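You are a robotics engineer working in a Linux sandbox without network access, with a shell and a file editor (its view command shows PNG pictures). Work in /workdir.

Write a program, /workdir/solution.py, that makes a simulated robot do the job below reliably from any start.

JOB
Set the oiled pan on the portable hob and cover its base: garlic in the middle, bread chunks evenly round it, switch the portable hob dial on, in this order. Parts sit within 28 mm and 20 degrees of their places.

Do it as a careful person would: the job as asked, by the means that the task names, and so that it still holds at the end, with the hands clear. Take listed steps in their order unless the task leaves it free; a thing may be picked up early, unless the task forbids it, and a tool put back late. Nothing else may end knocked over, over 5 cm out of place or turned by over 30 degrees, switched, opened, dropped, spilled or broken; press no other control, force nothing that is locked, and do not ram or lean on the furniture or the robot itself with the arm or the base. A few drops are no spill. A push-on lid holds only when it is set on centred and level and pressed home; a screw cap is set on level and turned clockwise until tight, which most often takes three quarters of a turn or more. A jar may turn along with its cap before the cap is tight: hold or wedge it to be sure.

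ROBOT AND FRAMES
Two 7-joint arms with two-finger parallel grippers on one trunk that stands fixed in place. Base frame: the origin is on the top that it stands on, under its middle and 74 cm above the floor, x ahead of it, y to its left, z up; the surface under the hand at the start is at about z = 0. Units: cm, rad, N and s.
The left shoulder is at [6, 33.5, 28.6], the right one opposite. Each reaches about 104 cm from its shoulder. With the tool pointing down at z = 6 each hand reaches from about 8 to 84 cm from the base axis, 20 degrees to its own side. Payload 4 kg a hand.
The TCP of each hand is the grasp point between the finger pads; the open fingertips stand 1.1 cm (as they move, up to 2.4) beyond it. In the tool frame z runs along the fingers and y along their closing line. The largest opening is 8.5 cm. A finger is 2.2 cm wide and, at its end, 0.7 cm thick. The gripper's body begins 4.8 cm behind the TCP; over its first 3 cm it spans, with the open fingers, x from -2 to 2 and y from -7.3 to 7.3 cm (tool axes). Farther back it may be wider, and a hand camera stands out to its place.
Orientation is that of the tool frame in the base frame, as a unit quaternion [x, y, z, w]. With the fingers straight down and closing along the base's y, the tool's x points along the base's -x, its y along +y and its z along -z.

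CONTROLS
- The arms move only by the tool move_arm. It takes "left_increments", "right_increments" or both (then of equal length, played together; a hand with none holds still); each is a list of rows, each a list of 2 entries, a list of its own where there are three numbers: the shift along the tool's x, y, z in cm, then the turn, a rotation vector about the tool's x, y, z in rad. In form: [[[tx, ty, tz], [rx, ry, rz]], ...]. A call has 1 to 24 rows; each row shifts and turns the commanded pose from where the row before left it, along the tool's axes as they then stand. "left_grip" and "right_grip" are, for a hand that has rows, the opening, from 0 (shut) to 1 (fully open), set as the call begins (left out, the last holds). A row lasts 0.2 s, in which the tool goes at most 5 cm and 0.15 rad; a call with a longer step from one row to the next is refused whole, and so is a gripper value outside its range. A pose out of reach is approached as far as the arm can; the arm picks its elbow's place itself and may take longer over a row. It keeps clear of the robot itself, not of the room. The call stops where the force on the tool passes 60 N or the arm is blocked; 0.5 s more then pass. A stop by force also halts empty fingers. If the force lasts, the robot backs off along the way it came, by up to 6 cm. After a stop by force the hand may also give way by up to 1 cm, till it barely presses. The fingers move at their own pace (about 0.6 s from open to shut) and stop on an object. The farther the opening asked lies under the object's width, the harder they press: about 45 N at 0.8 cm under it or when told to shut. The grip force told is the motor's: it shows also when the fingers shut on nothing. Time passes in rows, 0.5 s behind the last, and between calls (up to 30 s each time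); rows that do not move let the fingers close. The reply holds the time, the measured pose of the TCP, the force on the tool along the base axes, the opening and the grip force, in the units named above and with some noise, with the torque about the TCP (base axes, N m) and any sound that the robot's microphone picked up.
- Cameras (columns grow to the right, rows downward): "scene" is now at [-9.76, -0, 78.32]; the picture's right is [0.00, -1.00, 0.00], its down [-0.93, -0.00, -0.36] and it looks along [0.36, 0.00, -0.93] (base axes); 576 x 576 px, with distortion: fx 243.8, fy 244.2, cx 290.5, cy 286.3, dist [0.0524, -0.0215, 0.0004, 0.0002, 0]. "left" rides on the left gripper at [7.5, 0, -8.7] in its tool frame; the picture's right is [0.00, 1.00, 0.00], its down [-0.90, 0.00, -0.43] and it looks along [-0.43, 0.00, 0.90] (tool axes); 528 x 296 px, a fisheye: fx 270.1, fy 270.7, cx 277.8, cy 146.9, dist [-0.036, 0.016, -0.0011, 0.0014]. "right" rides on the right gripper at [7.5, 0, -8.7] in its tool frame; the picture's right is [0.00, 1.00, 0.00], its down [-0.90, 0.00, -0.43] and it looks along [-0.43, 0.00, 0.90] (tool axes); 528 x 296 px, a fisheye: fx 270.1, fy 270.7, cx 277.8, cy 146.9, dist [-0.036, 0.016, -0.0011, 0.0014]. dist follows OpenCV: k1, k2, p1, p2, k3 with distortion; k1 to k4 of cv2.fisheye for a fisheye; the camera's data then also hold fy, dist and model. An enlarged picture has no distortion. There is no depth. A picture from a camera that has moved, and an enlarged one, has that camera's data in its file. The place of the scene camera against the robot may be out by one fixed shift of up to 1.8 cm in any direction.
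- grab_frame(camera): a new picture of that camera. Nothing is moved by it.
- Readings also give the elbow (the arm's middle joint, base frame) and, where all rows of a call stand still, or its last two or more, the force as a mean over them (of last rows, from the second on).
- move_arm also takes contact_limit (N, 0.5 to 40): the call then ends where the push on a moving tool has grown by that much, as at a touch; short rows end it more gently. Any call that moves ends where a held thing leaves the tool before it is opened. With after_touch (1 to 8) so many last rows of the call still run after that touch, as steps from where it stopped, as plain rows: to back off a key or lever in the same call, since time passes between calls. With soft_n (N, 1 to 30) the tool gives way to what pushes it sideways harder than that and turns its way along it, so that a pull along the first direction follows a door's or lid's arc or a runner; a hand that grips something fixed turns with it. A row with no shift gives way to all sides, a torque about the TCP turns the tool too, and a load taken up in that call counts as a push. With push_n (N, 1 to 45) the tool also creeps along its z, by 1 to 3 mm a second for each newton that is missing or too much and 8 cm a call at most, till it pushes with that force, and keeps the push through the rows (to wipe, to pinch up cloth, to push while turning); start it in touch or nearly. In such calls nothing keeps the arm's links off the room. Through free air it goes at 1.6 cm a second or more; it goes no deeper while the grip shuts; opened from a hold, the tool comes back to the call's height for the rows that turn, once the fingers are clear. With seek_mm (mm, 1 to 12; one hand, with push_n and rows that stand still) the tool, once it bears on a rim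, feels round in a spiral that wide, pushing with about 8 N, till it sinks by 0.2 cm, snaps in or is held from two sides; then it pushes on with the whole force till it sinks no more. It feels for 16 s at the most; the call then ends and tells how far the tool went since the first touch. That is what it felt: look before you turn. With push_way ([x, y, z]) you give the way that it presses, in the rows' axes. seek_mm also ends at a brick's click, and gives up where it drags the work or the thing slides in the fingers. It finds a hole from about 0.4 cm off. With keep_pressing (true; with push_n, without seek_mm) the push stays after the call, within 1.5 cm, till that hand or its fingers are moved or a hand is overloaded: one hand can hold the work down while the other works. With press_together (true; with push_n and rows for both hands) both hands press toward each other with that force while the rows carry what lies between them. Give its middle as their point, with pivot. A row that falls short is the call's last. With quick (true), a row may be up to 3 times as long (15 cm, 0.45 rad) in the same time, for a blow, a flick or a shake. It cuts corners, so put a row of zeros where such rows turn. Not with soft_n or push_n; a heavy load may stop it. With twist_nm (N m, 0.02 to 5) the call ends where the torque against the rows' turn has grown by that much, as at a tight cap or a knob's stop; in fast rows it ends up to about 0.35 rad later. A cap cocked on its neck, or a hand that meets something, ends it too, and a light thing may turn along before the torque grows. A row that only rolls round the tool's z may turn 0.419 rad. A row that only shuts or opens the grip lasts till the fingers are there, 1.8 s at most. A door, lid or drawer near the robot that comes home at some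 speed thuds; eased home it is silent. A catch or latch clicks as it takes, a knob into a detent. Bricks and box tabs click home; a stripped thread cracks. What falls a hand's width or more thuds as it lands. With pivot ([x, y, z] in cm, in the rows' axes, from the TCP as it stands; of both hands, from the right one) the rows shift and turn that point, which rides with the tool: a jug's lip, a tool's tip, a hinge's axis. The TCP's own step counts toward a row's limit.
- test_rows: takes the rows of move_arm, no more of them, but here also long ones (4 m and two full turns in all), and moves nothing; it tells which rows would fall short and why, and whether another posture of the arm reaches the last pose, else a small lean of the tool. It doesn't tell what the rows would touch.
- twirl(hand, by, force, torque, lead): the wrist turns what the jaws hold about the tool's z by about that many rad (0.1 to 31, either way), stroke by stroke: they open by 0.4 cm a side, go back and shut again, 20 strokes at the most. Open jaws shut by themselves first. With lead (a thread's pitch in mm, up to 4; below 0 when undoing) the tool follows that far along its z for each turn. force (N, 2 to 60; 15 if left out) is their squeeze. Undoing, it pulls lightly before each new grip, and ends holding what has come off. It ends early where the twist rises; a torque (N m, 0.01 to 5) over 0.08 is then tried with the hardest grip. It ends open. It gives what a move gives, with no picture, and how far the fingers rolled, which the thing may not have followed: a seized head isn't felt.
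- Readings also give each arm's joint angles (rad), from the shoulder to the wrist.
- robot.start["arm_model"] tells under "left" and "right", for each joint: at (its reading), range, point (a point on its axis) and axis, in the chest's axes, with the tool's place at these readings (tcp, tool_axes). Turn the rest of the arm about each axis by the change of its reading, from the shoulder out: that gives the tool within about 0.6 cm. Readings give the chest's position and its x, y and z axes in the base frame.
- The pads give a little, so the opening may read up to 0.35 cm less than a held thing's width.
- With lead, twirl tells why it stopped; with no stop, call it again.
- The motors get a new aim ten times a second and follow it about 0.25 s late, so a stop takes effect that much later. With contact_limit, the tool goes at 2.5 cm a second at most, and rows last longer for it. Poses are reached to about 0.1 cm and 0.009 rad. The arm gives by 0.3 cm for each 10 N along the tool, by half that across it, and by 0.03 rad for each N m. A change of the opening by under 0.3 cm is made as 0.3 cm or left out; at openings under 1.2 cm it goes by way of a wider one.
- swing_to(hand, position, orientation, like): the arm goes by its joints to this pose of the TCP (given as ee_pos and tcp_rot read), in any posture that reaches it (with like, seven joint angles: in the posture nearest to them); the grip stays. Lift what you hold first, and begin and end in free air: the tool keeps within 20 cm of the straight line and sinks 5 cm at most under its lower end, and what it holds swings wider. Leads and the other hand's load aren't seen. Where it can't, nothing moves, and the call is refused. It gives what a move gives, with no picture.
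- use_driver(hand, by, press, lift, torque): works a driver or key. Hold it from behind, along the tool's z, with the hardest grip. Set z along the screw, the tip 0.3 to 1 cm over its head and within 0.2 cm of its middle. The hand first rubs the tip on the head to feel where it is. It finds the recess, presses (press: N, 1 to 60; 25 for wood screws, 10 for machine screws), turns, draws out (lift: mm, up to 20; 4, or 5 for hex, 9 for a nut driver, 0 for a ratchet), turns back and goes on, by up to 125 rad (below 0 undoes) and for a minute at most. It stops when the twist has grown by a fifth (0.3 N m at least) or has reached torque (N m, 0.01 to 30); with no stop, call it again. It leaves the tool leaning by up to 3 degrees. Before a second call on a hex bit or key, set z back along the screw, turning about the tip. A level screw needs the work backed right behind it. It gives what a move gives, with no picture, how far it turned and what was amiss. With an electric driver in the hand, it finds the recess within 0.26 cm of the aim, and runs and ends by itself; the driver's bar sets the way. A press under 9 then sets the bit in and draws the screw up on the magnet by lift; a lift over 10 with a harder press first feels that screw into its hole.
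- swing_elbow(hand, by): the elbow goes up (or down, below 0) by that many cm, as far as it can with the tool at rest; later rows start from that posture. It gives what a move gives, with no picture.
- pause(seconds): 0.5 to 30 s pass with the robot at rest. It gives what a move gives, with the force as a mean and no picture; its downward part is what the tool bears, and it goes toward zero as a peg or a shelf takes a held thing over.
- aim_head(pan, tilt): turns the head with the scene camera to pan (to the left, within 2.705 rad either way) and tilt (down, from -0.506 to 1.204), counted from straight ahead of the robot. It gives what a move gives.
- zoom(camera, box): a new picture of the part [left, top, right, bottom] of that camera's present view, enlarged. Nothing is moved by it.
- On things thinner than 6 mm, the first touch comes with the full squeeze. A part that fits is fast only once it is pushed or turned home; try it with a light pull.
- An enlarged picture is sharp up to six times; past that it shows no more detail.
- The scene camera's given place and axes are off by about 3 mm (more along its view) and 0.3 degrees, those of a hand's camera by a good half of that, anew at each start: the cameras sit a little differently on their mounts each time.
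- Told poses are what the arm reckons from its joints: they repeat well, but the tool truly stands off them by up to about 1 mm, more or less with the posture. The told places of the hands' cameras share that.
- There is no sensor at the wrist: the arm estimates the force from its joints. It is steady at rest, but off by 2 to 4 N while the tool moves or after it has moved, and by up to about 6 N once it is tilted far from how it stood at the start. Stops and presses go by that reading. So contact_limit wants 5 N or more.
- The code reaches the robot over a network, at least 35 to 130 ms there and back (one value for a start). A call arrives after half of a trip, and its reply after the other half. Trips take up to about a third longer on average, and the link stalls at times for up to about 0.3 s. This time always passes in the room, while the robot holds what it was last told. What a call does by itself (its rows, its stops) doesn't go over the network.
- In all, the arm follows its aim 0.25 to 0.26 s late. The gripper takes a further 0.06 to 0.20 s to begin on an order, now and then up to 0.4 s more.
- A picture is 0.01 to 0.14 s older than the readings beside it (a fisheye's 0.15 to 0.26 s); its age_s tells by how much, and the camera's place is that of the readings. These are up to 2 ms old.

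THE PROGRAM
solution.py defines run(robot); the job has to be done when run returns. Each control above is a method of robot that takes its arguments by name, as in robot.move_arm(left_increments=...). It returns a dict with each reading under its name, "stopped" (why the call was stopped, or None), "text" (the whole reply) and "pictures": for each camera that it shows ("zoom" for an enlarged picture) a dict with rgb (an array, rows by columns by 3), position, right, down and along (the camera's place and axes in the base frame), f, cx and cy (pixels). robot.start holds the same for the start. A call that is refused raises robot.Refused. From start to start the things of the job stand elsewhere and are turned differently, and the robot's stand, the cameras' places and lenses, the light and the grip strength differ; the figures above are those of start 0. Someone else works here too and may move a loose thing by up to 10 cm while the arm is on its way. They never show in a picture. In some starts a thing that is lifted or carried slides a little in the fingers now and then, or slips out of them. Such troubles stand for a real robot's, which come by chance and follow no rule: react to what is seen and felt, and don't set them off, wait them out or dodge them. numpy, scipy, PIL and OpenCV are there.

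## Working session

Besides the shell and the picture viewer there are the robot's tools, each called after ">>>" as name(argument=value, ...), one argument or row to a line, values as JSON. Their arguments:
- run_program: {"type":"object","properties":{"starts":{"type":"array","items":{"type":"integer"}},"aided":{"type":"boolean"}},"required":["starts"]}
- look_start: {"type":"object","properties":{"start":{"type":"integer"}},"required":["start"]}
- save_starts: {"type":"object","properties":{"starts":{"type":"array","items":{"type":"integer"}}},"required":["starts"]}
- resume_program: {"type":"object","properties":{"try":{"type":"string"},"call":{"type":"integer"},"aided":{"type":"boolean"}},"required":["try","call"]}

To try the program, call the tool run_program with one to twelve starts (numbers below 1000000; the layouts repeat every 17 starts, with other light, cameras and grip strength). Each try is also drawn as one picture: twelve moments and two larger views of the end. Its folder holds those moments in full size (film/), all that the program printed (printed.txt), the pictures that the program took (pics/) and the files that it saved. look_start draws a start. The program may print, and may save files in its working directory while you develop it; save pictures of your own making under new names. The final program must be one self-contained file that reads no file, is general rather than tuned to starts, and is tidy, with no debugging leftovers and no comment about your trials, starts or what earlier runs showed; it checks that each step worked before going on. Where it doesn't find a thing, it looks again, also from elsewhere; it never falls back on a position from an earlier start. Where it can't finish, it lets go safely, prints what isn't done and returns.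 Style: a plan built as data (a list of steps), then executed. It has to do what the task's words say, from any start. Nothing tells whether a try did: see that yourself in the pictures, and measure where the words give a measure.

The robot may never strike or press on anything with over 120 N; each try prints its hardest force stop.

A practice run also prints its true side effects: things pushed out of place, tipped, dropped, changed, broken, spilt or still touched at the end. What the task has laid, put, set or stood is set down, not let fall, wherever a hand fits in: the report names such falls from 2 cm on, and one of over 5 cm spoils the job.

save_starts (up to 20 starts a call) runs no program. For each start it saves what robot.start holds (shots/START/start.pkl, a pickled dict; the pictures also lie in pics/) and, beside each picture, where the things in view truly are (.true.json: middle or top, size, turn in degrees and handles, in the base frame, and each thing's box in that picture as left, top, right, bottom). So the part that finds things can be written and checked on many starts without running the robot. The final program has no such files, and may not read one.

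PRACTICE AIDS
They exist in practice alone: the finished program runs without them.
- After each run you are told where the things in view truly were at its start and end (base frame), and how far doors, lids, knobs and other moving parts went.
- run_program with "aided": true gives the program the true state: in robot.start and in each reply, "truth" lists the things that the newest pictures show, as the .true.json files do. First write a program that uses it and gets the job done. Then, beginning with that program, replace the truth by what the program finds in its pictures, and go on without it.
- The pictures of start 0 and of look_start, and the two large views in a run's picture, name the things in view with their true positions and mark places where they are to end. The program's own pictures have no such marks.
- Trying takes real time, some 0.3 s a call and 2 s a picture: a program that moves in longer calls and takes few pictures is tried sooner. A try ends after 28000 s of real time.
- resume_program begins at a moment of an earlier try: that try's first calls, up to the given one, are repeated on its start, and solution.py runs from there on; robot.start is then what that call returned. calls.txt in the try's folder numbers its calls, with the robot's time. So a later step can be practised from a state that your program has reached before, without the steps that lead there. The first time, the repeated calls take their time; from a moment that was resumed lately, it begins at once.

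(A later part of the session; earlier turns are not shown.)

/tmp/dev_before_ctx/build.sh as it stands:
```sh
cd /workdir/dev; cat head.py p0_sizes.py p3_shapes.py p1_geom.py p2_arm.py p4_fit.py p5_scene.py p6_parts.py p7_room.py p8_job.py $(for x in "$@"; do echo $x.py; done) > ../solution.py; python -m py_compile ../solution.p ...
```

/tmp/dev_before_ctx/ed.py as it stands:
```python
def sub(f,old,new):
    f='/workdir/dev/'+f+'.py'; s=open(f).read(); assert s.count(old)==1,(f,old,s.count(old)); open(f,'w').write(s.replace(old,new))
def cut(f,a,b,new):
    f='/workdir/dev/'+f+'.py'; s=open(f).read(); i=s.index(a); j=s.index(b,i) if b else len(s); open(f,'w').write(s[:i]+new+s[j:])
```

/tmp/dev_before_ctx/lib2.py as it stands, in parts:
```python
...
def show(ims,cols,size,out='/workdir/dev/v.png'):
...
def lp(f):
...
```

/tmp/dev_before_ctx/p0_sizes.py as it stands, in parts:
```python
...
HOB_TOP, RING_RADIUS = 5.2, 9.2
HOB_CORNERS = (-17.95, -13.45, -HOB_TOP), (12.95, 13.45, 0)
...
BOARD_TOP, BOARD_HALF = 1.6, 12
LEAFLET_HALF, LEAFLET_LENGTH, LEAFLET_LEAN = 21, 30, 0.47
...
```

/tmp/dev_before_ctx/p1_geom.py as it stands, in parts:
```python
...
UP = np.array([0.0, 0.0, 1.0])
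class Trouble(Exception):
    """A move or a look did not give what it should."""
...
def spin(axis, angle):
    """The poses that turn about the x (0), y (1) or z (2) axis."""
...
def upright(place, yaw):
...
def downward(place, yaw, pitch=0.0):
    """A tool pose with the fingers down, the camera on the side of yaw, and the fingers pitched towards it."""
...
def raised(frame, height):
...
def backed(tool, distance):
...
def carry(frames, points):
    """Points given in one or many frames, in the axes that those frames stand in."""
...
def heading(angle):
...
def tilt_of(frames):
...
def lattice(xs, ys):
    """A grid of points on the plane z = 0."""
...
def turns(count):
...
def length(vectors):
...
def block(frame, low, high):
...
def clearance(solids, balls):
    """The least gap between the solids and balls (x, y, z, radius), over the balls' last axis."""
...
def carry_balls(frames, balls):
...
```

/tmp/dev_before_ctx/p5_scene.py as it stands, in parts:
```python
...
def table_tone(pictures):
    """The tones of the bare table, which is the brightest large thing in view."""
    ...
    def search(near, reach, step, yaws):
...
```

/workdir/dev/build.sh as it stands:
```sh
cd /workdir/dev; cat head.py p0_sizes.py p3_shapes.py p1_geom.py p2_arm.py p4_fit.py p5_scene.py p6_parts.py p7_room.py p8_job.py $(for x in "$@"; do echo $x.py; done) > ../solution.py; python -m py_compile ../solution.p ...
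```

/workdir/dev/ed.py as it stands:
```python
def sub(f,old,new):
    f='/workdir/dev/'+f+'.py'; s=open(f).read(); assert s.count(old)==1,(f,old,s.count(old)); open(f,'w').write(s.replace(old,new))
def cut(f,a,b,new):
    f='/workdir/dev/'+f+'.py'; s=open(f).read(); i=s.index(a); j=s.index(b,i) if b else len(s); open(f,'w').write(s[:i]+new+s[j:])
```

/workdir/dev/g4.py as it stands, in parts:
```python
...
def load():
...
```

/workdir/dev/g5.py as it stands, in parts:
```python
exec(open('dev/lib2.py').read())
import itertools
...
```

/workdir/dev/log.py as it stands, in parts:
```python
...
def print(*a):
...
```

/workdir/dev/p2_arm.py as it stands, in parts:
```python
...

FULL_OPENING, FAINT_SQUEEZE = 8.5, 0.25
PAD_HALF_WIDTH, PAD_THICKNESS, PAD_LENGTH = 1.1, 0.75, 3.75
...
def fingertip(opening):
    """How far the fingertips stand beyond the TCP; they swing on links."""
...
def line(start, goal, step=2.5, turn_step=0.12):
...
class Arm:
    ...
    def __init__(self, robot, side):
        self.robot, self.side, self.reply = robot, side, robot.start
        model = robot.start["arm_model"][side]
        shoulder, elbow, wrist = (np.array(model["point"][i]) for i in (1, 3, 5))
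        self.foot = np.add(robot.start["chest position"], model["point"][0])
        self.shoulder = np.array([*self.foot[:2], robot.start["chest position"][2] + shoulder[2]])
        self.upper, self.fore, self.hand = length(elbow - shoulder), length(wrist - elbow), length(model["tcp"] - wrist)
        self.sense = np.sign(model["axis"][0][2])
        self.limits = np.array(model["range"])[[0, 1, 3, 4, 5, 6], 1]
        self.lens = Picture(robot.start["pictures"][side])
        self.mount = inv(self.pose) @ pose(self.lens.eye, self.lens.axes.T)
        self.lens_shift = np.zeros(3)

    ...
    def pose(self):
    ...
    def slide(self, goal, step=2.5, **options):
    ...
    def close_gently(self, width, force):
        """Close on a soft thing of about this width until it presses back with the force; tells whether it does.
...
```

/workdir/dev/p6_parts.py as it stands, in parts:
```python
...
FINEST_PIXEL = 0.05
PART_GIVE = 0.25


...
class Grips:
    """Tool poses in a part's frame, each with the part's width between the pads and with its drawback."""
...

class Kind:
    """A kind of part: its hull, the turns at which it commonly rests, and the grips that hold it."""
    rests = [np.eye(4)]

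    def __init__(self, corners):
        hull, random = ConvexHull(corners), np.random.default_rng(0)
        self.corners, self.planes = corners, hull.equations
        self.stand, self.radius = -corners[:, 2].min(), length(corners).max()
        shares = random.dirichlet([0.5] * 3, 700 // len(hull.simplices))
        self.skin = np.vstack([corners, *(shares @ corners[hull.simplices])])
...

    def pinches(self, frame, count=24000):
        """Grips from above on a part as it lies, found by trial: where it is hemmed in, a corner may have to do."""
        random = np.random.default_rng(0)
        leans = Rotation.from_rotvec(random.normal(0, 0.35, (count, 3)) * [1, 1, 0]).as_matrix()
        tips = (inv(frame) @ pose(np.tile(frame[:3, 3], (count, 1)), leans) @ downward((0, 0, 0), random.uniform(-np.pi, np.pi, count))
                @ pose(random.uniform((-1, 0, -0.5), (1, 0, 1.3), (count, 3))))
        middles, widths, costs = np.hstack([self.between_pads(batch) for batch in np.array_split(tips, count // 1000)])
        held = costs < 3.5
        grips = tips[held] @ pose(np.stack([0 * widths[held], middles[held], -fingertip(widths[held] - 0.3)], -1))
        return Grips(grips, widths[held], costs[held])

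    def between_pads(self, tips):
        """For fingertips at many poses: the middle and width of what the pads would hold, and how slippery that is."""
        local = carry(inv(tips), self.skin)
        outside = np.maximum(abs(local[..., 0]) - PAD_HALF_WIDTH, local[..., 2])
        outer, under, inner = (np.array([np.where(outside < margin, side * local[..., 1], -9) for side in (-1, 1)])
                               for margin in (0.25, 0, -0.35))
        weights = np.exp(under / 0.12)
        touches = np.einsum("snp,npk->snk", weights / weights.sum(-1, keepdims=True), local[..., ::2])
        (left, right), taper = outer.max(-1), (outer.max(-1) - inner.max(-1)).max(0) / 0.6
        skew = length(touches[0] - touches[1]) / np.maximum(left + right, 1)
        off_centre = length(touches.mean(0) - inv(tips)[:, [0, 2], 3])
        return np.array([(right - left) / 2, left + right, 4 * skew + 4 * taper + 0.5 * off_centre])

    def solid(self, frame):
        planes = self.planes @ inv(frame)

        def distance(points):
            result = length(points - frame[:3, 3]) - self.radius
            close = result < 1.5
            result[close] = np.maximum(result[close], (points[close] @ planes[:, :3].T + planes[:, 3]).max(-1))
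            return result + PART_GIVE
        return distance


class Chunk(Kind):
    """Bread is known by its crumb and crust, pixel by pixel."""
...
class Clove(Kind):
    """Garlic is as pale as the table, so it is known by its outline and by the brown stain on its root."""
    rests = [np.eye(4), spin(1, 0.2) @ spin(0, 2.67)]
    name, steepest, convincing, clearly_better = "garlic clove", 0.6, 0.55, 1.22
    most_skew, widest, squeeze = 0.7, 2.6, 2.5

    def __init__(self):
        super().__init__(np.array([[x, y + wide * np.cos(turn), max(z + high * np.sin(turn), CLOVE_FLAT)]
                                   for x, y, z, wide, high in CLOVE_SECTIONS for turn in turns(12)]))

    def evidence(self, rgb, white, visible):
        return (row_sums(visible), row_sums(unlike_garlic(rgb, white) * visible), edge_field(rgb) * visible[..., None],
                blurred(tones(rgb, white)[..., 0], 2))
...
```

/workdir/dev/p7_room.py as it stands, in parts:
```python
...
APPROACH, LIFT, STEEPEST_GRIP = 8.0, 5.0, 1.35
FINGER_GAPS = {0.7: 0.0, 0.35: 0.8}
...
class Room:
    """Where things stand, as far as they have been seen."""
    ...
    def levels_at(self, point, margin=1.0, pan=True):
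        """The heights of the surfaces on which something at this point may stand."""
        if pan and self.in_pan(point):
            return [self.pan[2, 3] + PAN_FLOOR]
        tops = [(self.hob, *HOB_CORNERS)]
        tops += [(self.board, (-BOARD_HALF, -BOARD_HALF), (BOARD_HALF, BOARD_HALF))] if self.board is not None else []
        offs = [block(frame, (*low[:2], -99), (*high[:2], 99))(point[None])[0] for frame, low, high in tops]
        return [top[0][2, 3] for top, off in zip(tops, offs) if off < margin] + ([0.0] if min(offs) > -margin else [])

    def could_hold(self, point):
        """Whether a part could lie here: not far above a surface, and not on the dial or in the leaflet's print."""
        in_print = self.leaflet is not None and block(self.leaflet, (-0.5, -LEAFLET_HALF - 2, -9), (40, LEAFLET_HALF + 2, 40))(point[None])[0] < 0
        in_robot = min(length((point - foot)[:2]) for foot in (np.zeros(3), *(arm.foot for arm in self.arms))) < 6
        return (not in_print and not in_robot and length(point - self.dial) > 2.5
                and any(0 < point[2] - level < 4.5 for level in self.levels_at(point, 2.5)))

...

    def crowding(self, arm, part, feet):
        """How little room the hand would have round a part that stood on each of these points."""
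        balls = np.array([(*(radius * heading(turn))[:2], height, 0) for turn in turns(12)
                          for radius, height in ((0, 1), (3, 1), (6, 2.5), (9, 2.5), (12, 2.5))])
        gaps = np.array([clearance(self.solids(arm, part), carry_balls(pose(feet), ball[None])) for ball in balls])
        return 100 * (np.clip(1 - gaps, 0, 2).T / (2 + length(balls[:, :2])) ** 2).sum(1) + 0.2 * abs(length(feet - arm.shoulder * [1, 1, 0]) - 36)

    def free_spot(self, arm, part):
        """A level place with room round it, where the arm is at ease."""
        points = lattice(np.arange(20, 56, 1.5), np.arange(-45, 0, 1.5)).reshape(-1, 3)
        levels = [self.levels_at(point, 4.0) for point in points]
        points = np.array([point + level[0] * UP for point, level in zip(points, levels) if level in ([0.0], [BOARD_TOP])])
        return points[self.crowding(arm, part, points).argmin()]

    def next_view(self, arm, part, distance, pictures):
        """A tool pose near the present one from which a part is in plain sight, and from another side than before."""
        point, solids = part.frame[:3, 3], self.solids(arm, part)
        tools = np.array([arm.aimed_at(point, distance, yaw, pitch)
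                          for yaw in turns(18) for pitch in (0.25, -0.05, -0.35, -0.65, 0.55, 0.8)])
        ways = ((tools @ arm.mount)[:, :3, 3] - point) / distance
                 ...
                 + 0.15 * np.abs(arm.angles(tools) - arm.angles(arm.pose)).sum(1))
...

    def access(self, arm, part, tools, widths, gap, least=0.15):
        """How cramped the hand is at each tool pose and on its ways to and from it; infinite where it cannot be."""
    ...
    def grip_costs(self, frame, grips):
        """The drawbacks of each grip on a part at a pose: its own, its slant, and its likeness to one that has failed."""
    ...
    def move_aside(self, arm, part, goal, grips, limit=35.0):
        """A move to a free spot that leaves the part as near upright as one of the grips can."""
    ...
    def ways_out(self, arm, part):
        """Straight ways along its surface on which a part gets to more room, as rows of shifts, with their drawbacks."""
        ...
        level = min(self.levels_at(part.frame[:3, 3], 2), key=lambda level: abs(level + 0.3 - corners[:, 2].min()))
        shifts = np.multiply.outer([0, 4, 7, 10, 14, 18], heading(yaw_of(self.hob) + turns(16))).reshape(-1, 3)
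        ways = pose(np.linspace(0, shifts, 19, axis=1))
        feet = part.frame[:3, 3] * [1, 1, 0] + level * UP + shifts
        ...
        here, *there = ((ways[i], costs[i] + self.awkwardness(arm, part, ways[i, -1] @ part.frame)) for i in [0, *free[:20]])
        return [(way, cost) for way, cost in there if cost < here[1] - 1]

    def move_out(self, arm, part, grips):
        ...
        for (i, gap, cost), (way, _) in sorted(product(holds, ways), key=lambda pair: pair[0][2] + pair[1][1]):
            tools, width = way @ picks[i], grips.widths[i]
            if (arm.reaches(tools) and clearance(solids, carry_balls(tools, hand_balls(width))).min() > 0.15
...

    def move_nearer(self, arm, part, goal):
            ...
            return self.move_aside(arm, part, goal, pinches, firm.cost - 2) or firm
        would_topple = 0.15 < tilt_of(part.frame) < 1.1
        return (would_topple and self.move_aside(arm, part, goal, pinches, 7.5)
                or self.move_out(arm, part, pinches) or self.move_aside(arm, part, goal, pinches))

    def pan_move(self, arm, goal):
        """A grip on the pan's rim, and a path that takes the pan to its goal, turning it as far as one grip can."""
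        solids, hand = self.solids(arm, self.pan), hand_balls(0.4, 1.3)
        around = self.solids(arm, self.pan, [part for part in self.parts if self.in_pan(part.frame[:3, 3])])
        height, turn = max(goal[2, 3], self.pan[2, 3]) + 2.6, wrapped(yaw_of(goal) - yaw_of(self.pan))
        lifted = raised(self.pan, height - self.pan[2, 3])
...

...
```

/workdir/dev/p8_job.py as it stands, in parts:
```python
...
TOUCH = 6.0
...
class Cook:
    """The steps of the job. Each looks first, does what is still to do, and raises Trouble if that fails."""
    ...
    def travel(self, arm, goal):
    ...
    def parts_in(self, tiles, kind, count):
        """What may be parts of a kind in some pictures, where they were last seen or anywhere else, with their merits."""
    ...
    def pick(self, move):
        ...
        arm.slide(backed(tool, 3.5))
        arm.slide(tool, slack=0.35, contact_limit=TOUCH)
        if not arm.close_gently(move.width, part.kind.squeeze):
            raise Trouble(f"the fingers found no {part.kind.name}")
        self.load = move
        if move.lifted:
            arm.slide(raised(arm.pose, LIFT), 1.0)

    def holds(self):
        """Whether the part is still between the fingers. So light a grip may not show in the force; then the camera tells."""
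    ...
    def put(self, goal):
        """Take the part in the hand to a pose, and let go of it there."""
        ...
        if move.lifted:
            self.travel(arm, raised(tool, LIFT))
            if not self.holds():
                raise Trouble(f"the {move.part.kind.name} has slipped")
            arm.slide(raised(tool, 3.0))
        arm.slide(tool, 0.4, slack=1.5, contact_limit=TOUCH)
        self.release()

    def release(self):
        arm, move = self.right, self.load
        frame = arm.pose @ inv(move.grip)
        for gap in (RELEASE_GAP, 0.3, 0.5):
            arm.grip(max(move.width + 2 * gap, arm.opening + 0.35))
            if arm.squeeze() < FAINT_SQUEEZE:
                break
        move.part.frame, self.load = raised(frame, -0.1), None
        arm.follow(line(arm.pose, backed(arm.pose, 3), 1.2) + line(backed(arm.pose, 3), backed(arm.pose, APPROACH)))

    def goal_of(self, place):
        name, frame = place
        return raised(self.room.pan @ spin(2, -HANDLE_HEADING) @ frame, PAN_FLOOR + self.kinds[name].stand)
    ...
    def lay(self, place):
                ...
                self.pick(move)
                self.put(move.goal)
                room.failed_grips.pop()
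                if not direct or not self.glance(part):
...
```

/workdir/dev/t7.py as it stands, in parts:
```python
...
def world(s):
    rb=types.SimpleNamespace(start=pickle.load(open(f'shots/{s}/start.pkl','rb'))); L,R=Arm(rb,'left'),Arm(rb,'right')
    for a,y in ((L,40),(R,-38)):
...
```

View /workdir/dev/v.png

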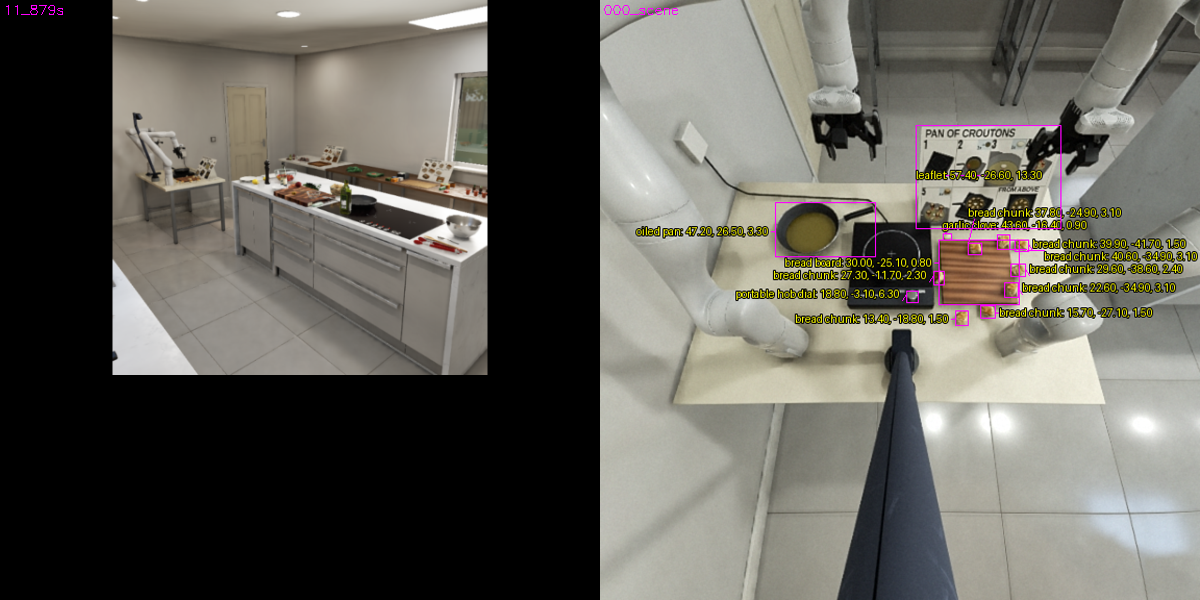

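```bash
cd /workdir && rm -f dev/v.png && cat > dev/e1.py <<'E'
exec(open('dev/lib2.py').read())
ims=[]
for s in (0,3,5,7,10,15):
    st=pickle.load(open(f'shots/{s}/start.pkl','rb')); d=st['pictures']['scene']
    g=lattice(np.arange(85,-25,-.35),np.arange(75,-80,-.35)).transpose(1,0,2)
    loc=(g-np.array(d['position']))@np.array([d['right'],d['down'],d['along']]).T
    K=np.array([[d['f'],0,d['cx']],[0,d.get('fy',d['f']),d['cy']],[0,0,1]])
    uv=cv2.projectPoints(loc.reshape(-1,3),np.zeros(3),np.zeros(3),K,np.array(d.get('dist',[0]*5),float))[0].reshape(*g.shape[:2],2).astype(np.float32)
    im=cv2.remap(d['rgb'],uv[...,0],uv[...,1],cv2.INTER_LINEAR)
    for y in (-60,-45,0,45): cv2.line(im,(int((75-y)/.35),0),(int((75-y)/.35),999),(255,0,0),1)
    for x in (0,60): cv2.line(im,(0,int((85-x)/.35)),(999,int((85-x)/.35)),(255,0,0),1)
    cv2.putText(im,str(s),(3,14),0,.5,(255,0,255),2); ims.append(im)
show(ims,3,440)
E
python dev/e1.py; ls dev/v.png
```

```text
dev/v.png
```

View /workdir/dev/v.png

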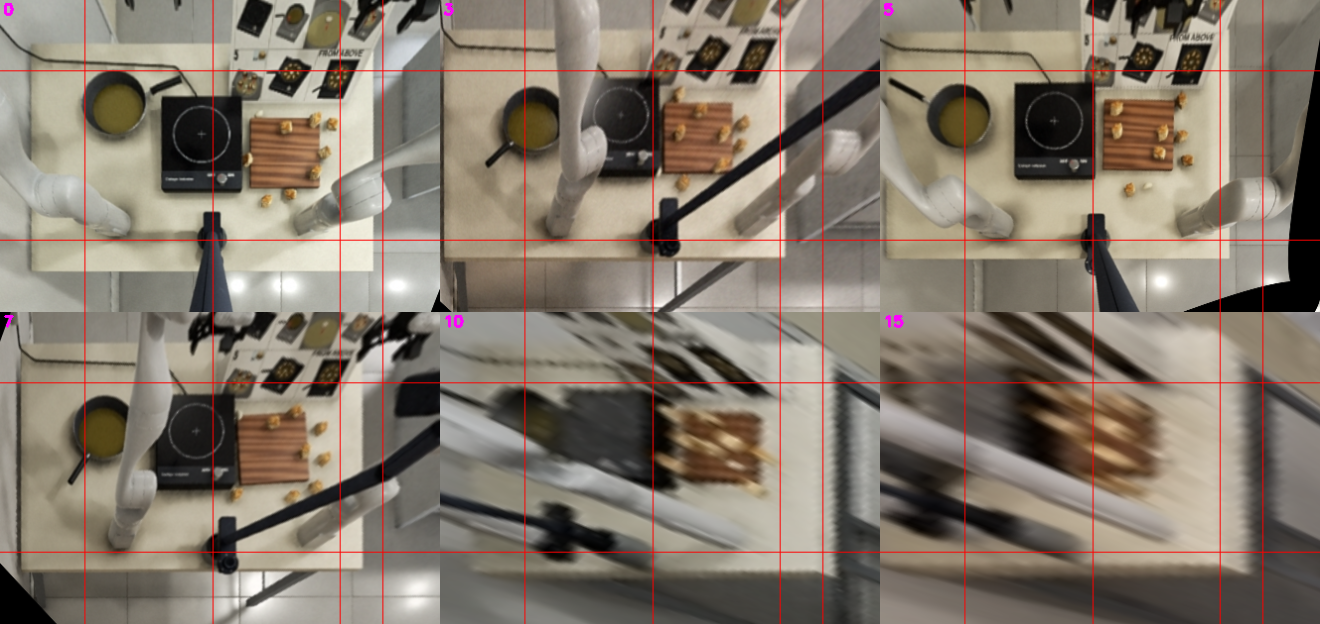

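```bash
cd /workdir && cat > /tmp/e.py <<'E'
exec(open('/workdir/dev/ed.py').read())
sub('p2_arm','FULL_OPENING, FAINT_SQUEEZE = 8.5, 0.25','FULL_OPENING, SHUT, FAINT_SQUEEZE = 8.5, 0.3, 0.25')
cut('p6_parts','    def pinches(self','    def between_pads','''    def pinches(self, frame):
        """Grips from above on a part as it lies, found by trial: where it is hemmed in, a corner may have to do."""
        batches = tips_from_above(frame, 24, (-1, 0, -0.5), (1, 0, 1.3))
        middles, widths, costs = np.hstack([self.between_pads(tips) for tips in batches])
        grips = np.vstack(batches) @ pose(np.stack([0 * widths, middles, -fingertip(np.maximum(widths - 0.3, 0))], -1))
        held = (costs < 3.5) & (widths < self.widest + 0.2)
        return Grips(grips[held], widths[held], costs[held])

''')
sub('p6_parts','''    def solid(self, frame):''','''    def pushes(self, frame, shift):
        """Poses just behind a part as it lies, found by trial, from which the shut fingers would push it squarely."""
        batches, way = tips_from_above(frame, 8, (-1.3, -1.3, -1), (1.3, 1.3, 1.3)), shift / length(shift) @ frame[:3, :3]
        runs, costs = np.hstack([self.before_pads(tips, way, frame[2, :3]) for tips in batches])
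        tools = pose(np.outer(runs - PUSH_RUN_UP, way)) @ backed(np.vstack(batches), fingertip(SHUT))
        return Grips(tools[costs < 5], np.full(np.sum(costs < 5), SHUT), costs[costs < 5])

    def before_pads(self, tips, way, up):
        """For shut fingertips at many poses: how far along a way they meet the part, and how glancing that touch is."""
        local, ahead = carry(inv(tips), self.skin), way @ tips[:, :3, :3]

        def meetings(margin):
            half = np.array([PAD_HALF_WIDTH, SHUT / 2 + PAD_THICKNESS, PAD_LENGTH]) - margin
            bounds = np.array([local + PAD_LENGTH * UP + side * half for side in (-1, 1)]) / ahead[:, None]
            enter, leave = bounds.min(0).max(-1), bounds.max(0).min(-1)
            return np.where(enter < leave, enter, 9 + 9 * margin)

        light, firm = meetings(0), meetings(0.25)
        weights = np.exp(-light / 0.15)
        touches = weights @ self.skin / weights.sum(1, keepdims=True)
        glancing = 4 * (firm.min(1) - light.min(1)) - 1
        return np.array([light.min(1), glancing + 3 * abs(touches @ np.cross(way, up)) + np.maximum(touches @ up, 0)])

    def solid(self, frame):''')
sub('p6_parts','PART_GIVE = 0.25\n','PART_GIVE, PUSH_RUN_UP = 0.25, 1.2\n')
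sub('p6_parts','''class Kind:
''','''def tips_from_above(frame, thousands, low, high):
    """Batches of fingertip poses in a part's frame, turned and leaning at random, and shifted within bounds."""
    random, count = np.random.default_rng(0), 1000 * thousands
    leans = Rotation.from_rotvec(random.normal(0, 0.35, (count, 3)) * [1, 1, 0]).as_matrix()
    turned = pose(np.tile(frame[:3, 3], (count, 1)), leans) @ downward((0, 0, 0), random.uniform(-np.pi, np.pi, count))
    return np.split(inv(frame) @ turned @ pose(random.uniform(low, high, (count, 3))), thousands)


class Kind:
''')
sub('p6_parts','most_skew, widest, squeeze = 0.7, 2.6, 2.5','most_skew, widest, squeeze = 0.7, 2.6, 1.0')
cut('p7_room','''        tops = [(self.hob, *HOB_CORNERS)]''','''    def could_hold''','''        offs = {level: off[0] for level, off in self.off_tops(point[None]).items()}
        return [level for level, off in offs.items() if off < margin] + ([0.0] if min(offs.values()) > -margin else [])

    def off_tops(self, points):
        """How far points lie outside the outlines of the hob and the board, under the heights of their tops."""
        tops = {HOB_TOP: (self.hob, *HOB_CORNERS), BOARD_TOP: (self.board, [-BOARD_HALF] * 2, [BOARD_HALF] * 2)}
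        return {level: block(frame, (*low[:2], -99), (*high[:2], 99))(points)
                for level, (frame, low, high) in tops.items() if frame is not None}

''')
cut('p7_room','    def crowding(','    def next_view','''    def crowding(self, arm, part, feet):
        """How ill each point suits a part: for want of room, or as it lies near the trunk or out towards the table's edge."""
        balls = np.array([(*(radius * heading(turn))[:2], height, 0) for turn in turns(12)
                          for radius, height in ((0, 1), (3, 1), (6, 2.5), (9, 2.5), (12, 2.5))])
        gaps = np.array([clearance(self.solids(arm, part), carry_balls(pose(feet), ball[None])) for ball in balls])
        outlying = np.min(list(self.off_tops(feet).values()), axis=0)
        return (100 * (np.clip(1 - gaps, 0, 2).T / (2 + length(balls[:, :2])) ** 2).sum(1)
                + 0.2 * abs(length(feet - arm.shoulder * [1, 1, 0]) - 36) + np.maximum(18 - feet[:, 0], 0)
                + 2 * np.maximum(outlying, 0) + 20 * np.maximum(outlying - 9, 0))

    def free_spot(self, arm, part):
        """A level place with room round it, where the arm is at ease."""
        points = lattice(np.arange(17, 56, 1.5), np.arange(-54, 0, 1.5)).reshape(-1, 3)
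        levels = [self.levels_at(point, 4.0) for point in points]
        points = np.array([point + level[0] * UP for point, level in zip(points, levels) if level in ([0.0], [BOARD_TOP])])
        return points[self.crowding(arm, part, points).argmin()]

''')
sub('p7_room','[0, 4, 7, 10, 14, 18]','[0, 4, 7, 10, 14, 18, 22, 26]')
sub('p7_room','np.linspace(0, shifts, 19, axis=1)','np.linspace(0, shifts, 27, axis=1)')
cut('p7_room','''        return [(way, cost) for way, cost in there''','''            tools, width = way''','''        return sorted(((way, cost) for way, cost in there if cost < here[1] - 1), key=lambda pair: pair[1])

    def move_out(self, arm, part, grips, ways, gaps):
        """A move that takes a hemmed-in part along its surface into the open."""
        solids, picks, holds = self.solids(arm, part), part.frame @ grips.poses, []
        for gap, dearer in gaps.items():
            costs = self.grip_costs(part.frame, grips) + dearer + self.access(arm, part, picks, grips.widths, gap)
            holds += [(i, gap, costs[i]) for i in np.argsort(costs)[:40] if costs[i] < np.inf]
        for (i, gap, cost), (way, _) in sorted(product(holds, ways), key=lambda pair: pair[0][2] + pair[1][1]):
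''')
cut('p7_room','''        would_topple = 0.15''','''    def pan_move''','''        would_topple = 0.15 < tilt_of(part.frame) < 1.1
        if would_topple and (move := self.move_aside(arm, part, goal, pinches, 7.5)):
            return move
        ways = self.ways_out(arm, part)
        pushes = (self.move_out(arm, part, part.kind.pushes(part.frame, way[-1, :3, 3]), [(way, cost)], {0: 0}) for way, cost in ways)
        return (self.move_out(arm, part, pinches, ways, FINGER_GAPS) or self.move_aside(arm, part, goal, pinches)
                or next(filter(None, pushes), None))

''')
cut('p8_job','''        if not arm.close_gently''','''    def holds(self)''','''        if move.width > SHUT and not arm.close_gently(move.width, part.kind.squeeze):
            raise Trouble(f"the fingers found no {part.kind.name}")
        if move.lifted:
            self.load = move
            arm.slide(raised(arm.pose, LIFT), 1.0)

''')
cut('p8_job','''        if move.lifted:
            self.travel(arm, raised(tool''','''        frame = arm.pose @ inv(move.grip)
        for gap''','''        self.travel(arm, raised(tool, LIFT))
        if not self.holds():
            raise Trouble(f"the {move.part.kind.name} has slipped")
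        arm.slide(raised(tool, 3.0))
        arm.slide(tool, 0.4, slack=1.5, contact_limit=TOUCH)
        self.release(move)

    def shove(self, move):
        """Take a part along its surface. If it turns loose in the fingers, they still push it on."""
        arm = self.right
        for _ in range(3):
            arm.slide(move.goal @ move.grip, 0.4, slack=np.inf, contact_limit=TOUCH)
            if "held thing" not in (arm.reply["stopped"] or ""):
                break
        self.release(move)

    def release(self, move):
        arm = self.right
''')
sub('p8_job','''                self.put(move.goal)
''','''                self.put(move.goal) if move.lifted else self.shove(move)
''')
sub('p8_job','''contact_limit=TOUCH)
                self.release()''','''contact_limit=TOUCH)
                self.release(self.load)''')
E
python /tmp/e.py && sh dev/build.sh log && (OMP_NUM_THREADS=1 timeout 500 python dev/g5.py)
```

```text
1736 ../solution.py
63 [[0.06 0.05 0.93]
 [0.75 0.12 1.07]
 [3.03 0.23 1.29]]
```

```bash
cd /workdir && cat > dev/s1.py <<'E'
exec(open('dev/lib2.py').read())
import re
K=[Clove(),Chunk()]
def surveys(d):
    cur=[]
    for f in sorted(glob.glob(d+'/p[0-9]*.pkl')):
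        w=pickle.load(open(f,'rb'))['who']
        if 'look_sharp' in w: cur.append(f)
        elif not any(x in w for x in('survey','_sv')) and cur: yield cur; cur=[]
    if cur: yield cur
for d in sys.argv[1:]:
    L=[l for l in open(d+'/log.txt') if ' survey ' in l]; seen=set()
    for fs,l in zip(surveys(d),L):
        T=[lp(f) for f in fs]; tr={(t['name'],tuple(t['centre'])):t for p in T for t in p.d['truth']}.values()
        g=[t for t in tr if t['name']=='garlic clove']; key=str(g[0]['centre']) if g else None
        if key in seen: continue
        seen.add(key)
        c=Cook.__new__(Cook); c.right='r'; c.white={'r':T[-1].d['white'] if T[-1].d['white'] is not None else table_tone(T)}
        r=c.room=Room([]); r.hob,r.pan=T[0].d['hob'],T[0].d['pan']
        m=re.search(r'board (\[.*?\]) y(-?\d+).*leaflet (\[.*?\]) y(-?\d+)',l); r.board=upright(eval(m[1]),np.radians(int(m[2]))); r.leaflet=upright(eval(m[3]),np.radians(int(m[4])))@spin(1,LEAFLET_LEAN)
        out=[]
        for k in K[:1]:
            F=c.parts_in(T,k,9); tt=[np.array(t['centre']) for t in tr if t['name']==k.name]
            good=[max([m*k.convincing for p,m in F if length(p.frame[:3,3]-t)<1.3],default=0) for t in tt]
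            bad=sorted([(round(m*k.convincing,2),p.frame[:3,3].round().tolist()) for p,m in F if all(length(p.frame[:3,3]-t)>2 for t in tt)])[-2:]
            out.append((np.round(good,2).tolist(),bad))
        print(d[5:],len(T),key,g and g[0]['tilt'],out,flush=True)
E
export OMP_NUM_THREADS=1; (python dev/s1.py runs/034_start* > /tmp/a.txt 2>&1 & python dev/s1.py runs/025_start* runs/018_start{8,10,12} > /tmp/b.txt 2>&1; wait); cat /tmp/a.txt /tmp/b.txt | cut -c1-200
```

```text
034_start19 4 [33.0, -24.1, 2.5] 0 [([1.36], [(np.float64(0.66), [52.0, 6.0, 6.0]), (np.float64(0.7), [21.0, -30.0, 0.0])])]
034_start19 6 [39.2, 7.8, 6.6] 0 [([1.32], [(np.float64(0.61), [22.0, -4.0, 1.0]), (np.float64(0.77), [35.0, 27.0, 1.0])])]
034_start20 4 [23.1, -1.2, 0.8] 151 [([0.93], [(np.float64(0.67), [19.0, -48.0, 1.0]), (np.float64(0.67), [27.0, -1.0, 1.0])])]
034_start20 6 [22.8, -1.7, 0.8] 151 [([0.98], [(np.float64(0.76), [33.0, 32.0, 1.0]), (np.float64(0.83), [34.0, 30.0, 1.0])])]
034_start20 6 [3.9, 9.3, 0.9] 0 [([0], [(np.float64(0.74), [33.0, 32.0, 1.0]), (np.float64(0.77), [34.0, 30.0, 1.0])])]
034_start24 4 [46.5, -7.2, 2.5] 0 [([0], [(np.float64(0.54), [3.0, -63.0, 1.0]), (np.float64(0.63), [3.0, -55.0, 1.0])])]
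034_start24 6 [40.5, -13.3, 2.5] 0 [([1.19], [(np.float64(0.62), [3.0, -55.0, 1.0]), (np.float64(0.62), [17.0, 26.0, 1.0])])]
034_start24 6 [39.6, -5.9, 1.0] 91 [([0.97], [(np.float64(0.7), [43.0, -6.0, 1.0]), (np.float64(0.85), [43.0, -6.0, 1.0])])]
034_start26 4 [49.2, -31.1, 0.9] 0 [([1.08], [(np.float64(0.67), [4.0, -57.0, 1.0]), (np.float64(0.69), [25.0, -6.0, 1.0])])]
034_start29 4 [42.7, -21.5, 2.5] 0 [([1.24], [(np.float64(0.53), [33.0, -48.0, 1.0]), (np.float64(0.57), [5.0, -26.0, 1.0])])]
034_start29 6 [38.5, 13.8, 6.6] 0 [([1.34], [(np.float64(0.64), [35.0, 30.0, 1.0]), (np.float64(0.69), [16.0, 32.0, 1.0])])]
025_start0 4 [43.6, -16.4, 0.9] 0 [([0.98], [(np.float64(0.59), [4.0, -56.0, 1.0]), (np.float64(0.74), [32.0, -11.0, 1.0])])]
025_start0 13 [34.2, 3.5, 6.6] 0 [([1.37], [(np.float64(0.75), [31.0, 19.0, 1.0]), (np.float64(0.99), [71.0, 3.0, 1.0])])]
025_start13 4 [14.2, -5.8, 0.9] 0 [([1.12], [(np.float64(0.51), [25.0, -60.0, 1.0]), (np.float64(0.55), [5.0, -27.0, 1.0])])]
025_start13 6 [33.7, 8.5, 6.6] 0 [([1.28], [(np.float64(0.59), [16.0, 26.0, 1.0]), (np.float64(0.68), [30.0, 25.0, 1.0])])]
025_start15 4 [28.8, -36.9, 0.9] 0 [([1.09], [(np.float64(0.33), [3.0, -20.0, 1.0]), (np.float64(0.58), [6.0, -27.0, 1.0])])]
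025_start15 6 [39.0, 8.0, 6.6] 0 [([1.43], [(np.float64(0.73), [34.0, 26.0, 1.0]), (np.float64(0.73), [35.0, 24.0, 1.0])])]
025_start3 4 [23.1, -1.2, 0.8] 151 [([0.97], [(np.float64(0.69), [27.0, -59.0, 1.0]), (np.float64(0.69), [53.0, 1.0, 6.0])])]
025_start3 6 [22.4, -1.1, 0.8] 151 [([0.98], [(np.float64(0.76), [26.0, -1.0, 1.0]), (np.float64(0.77), [34.0, 30.0, 1.0])])]
025_start3 13 [39.1, 14.1, 6.5] 151 [([1.28], [(np.float64(0.74), [33.0, 32.0, 1.0]), (np.float64(0.82), [34.0, 30.0, 1.0])])]
018_start8 4 [21.6, -24.3, 0.9] 0 [([0.87], [(np.float64(0.51), [34.0, -48.0, 1.0]), (np.float64(0.69), [19.0, -48.0, 1.0])])]
018_start8 6 [39.4, 13.8, 6.6] 0 [([1.25], [(np.float64(0.7), [25.0, 28.0, 6.0]), (np.float64(0.88), [36.0, 30.0, 1.0])])]
018_start10 4 [28.1, -39.7, 2.5] 0 [([1.33], [(np.float64(0.61), [5.0, 6.0, 1.0]), (np.float64(0.71), [20.0, -7.0, 0.0])])]
018_start10 6 [39.8, -1.5, 6.6] 0 [([1.39], [(np.float64(0.69), [32.0, -16.0, 1.0]), (np.float64(0.75), [35.0, 17.0, 1.0])])]
018_start10 6 [40.1, -1.8, 6.6] 0 [([1.41], [(np.float64(0.65), [18.0, 16.0, 1.0]), (np.float64(0.67), [36.0, 14.0, 1.0])])]
018_start12 4 [42.7, -21.4, 2.5] 0 [([1.19], [(np.float64(0.65), [32.0, 10.0, 6.0]), (np.float64(0.7), [19.0, -48.0, 1.0])])]
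018_start12 6 [38.9, 13.8, 6.6] 0 [([1.28], [(np.float64(0.77), [35.0, 29.0, 1.0]), (np.float64(0.9), [45.0, -1.0, 1.0])])]
```

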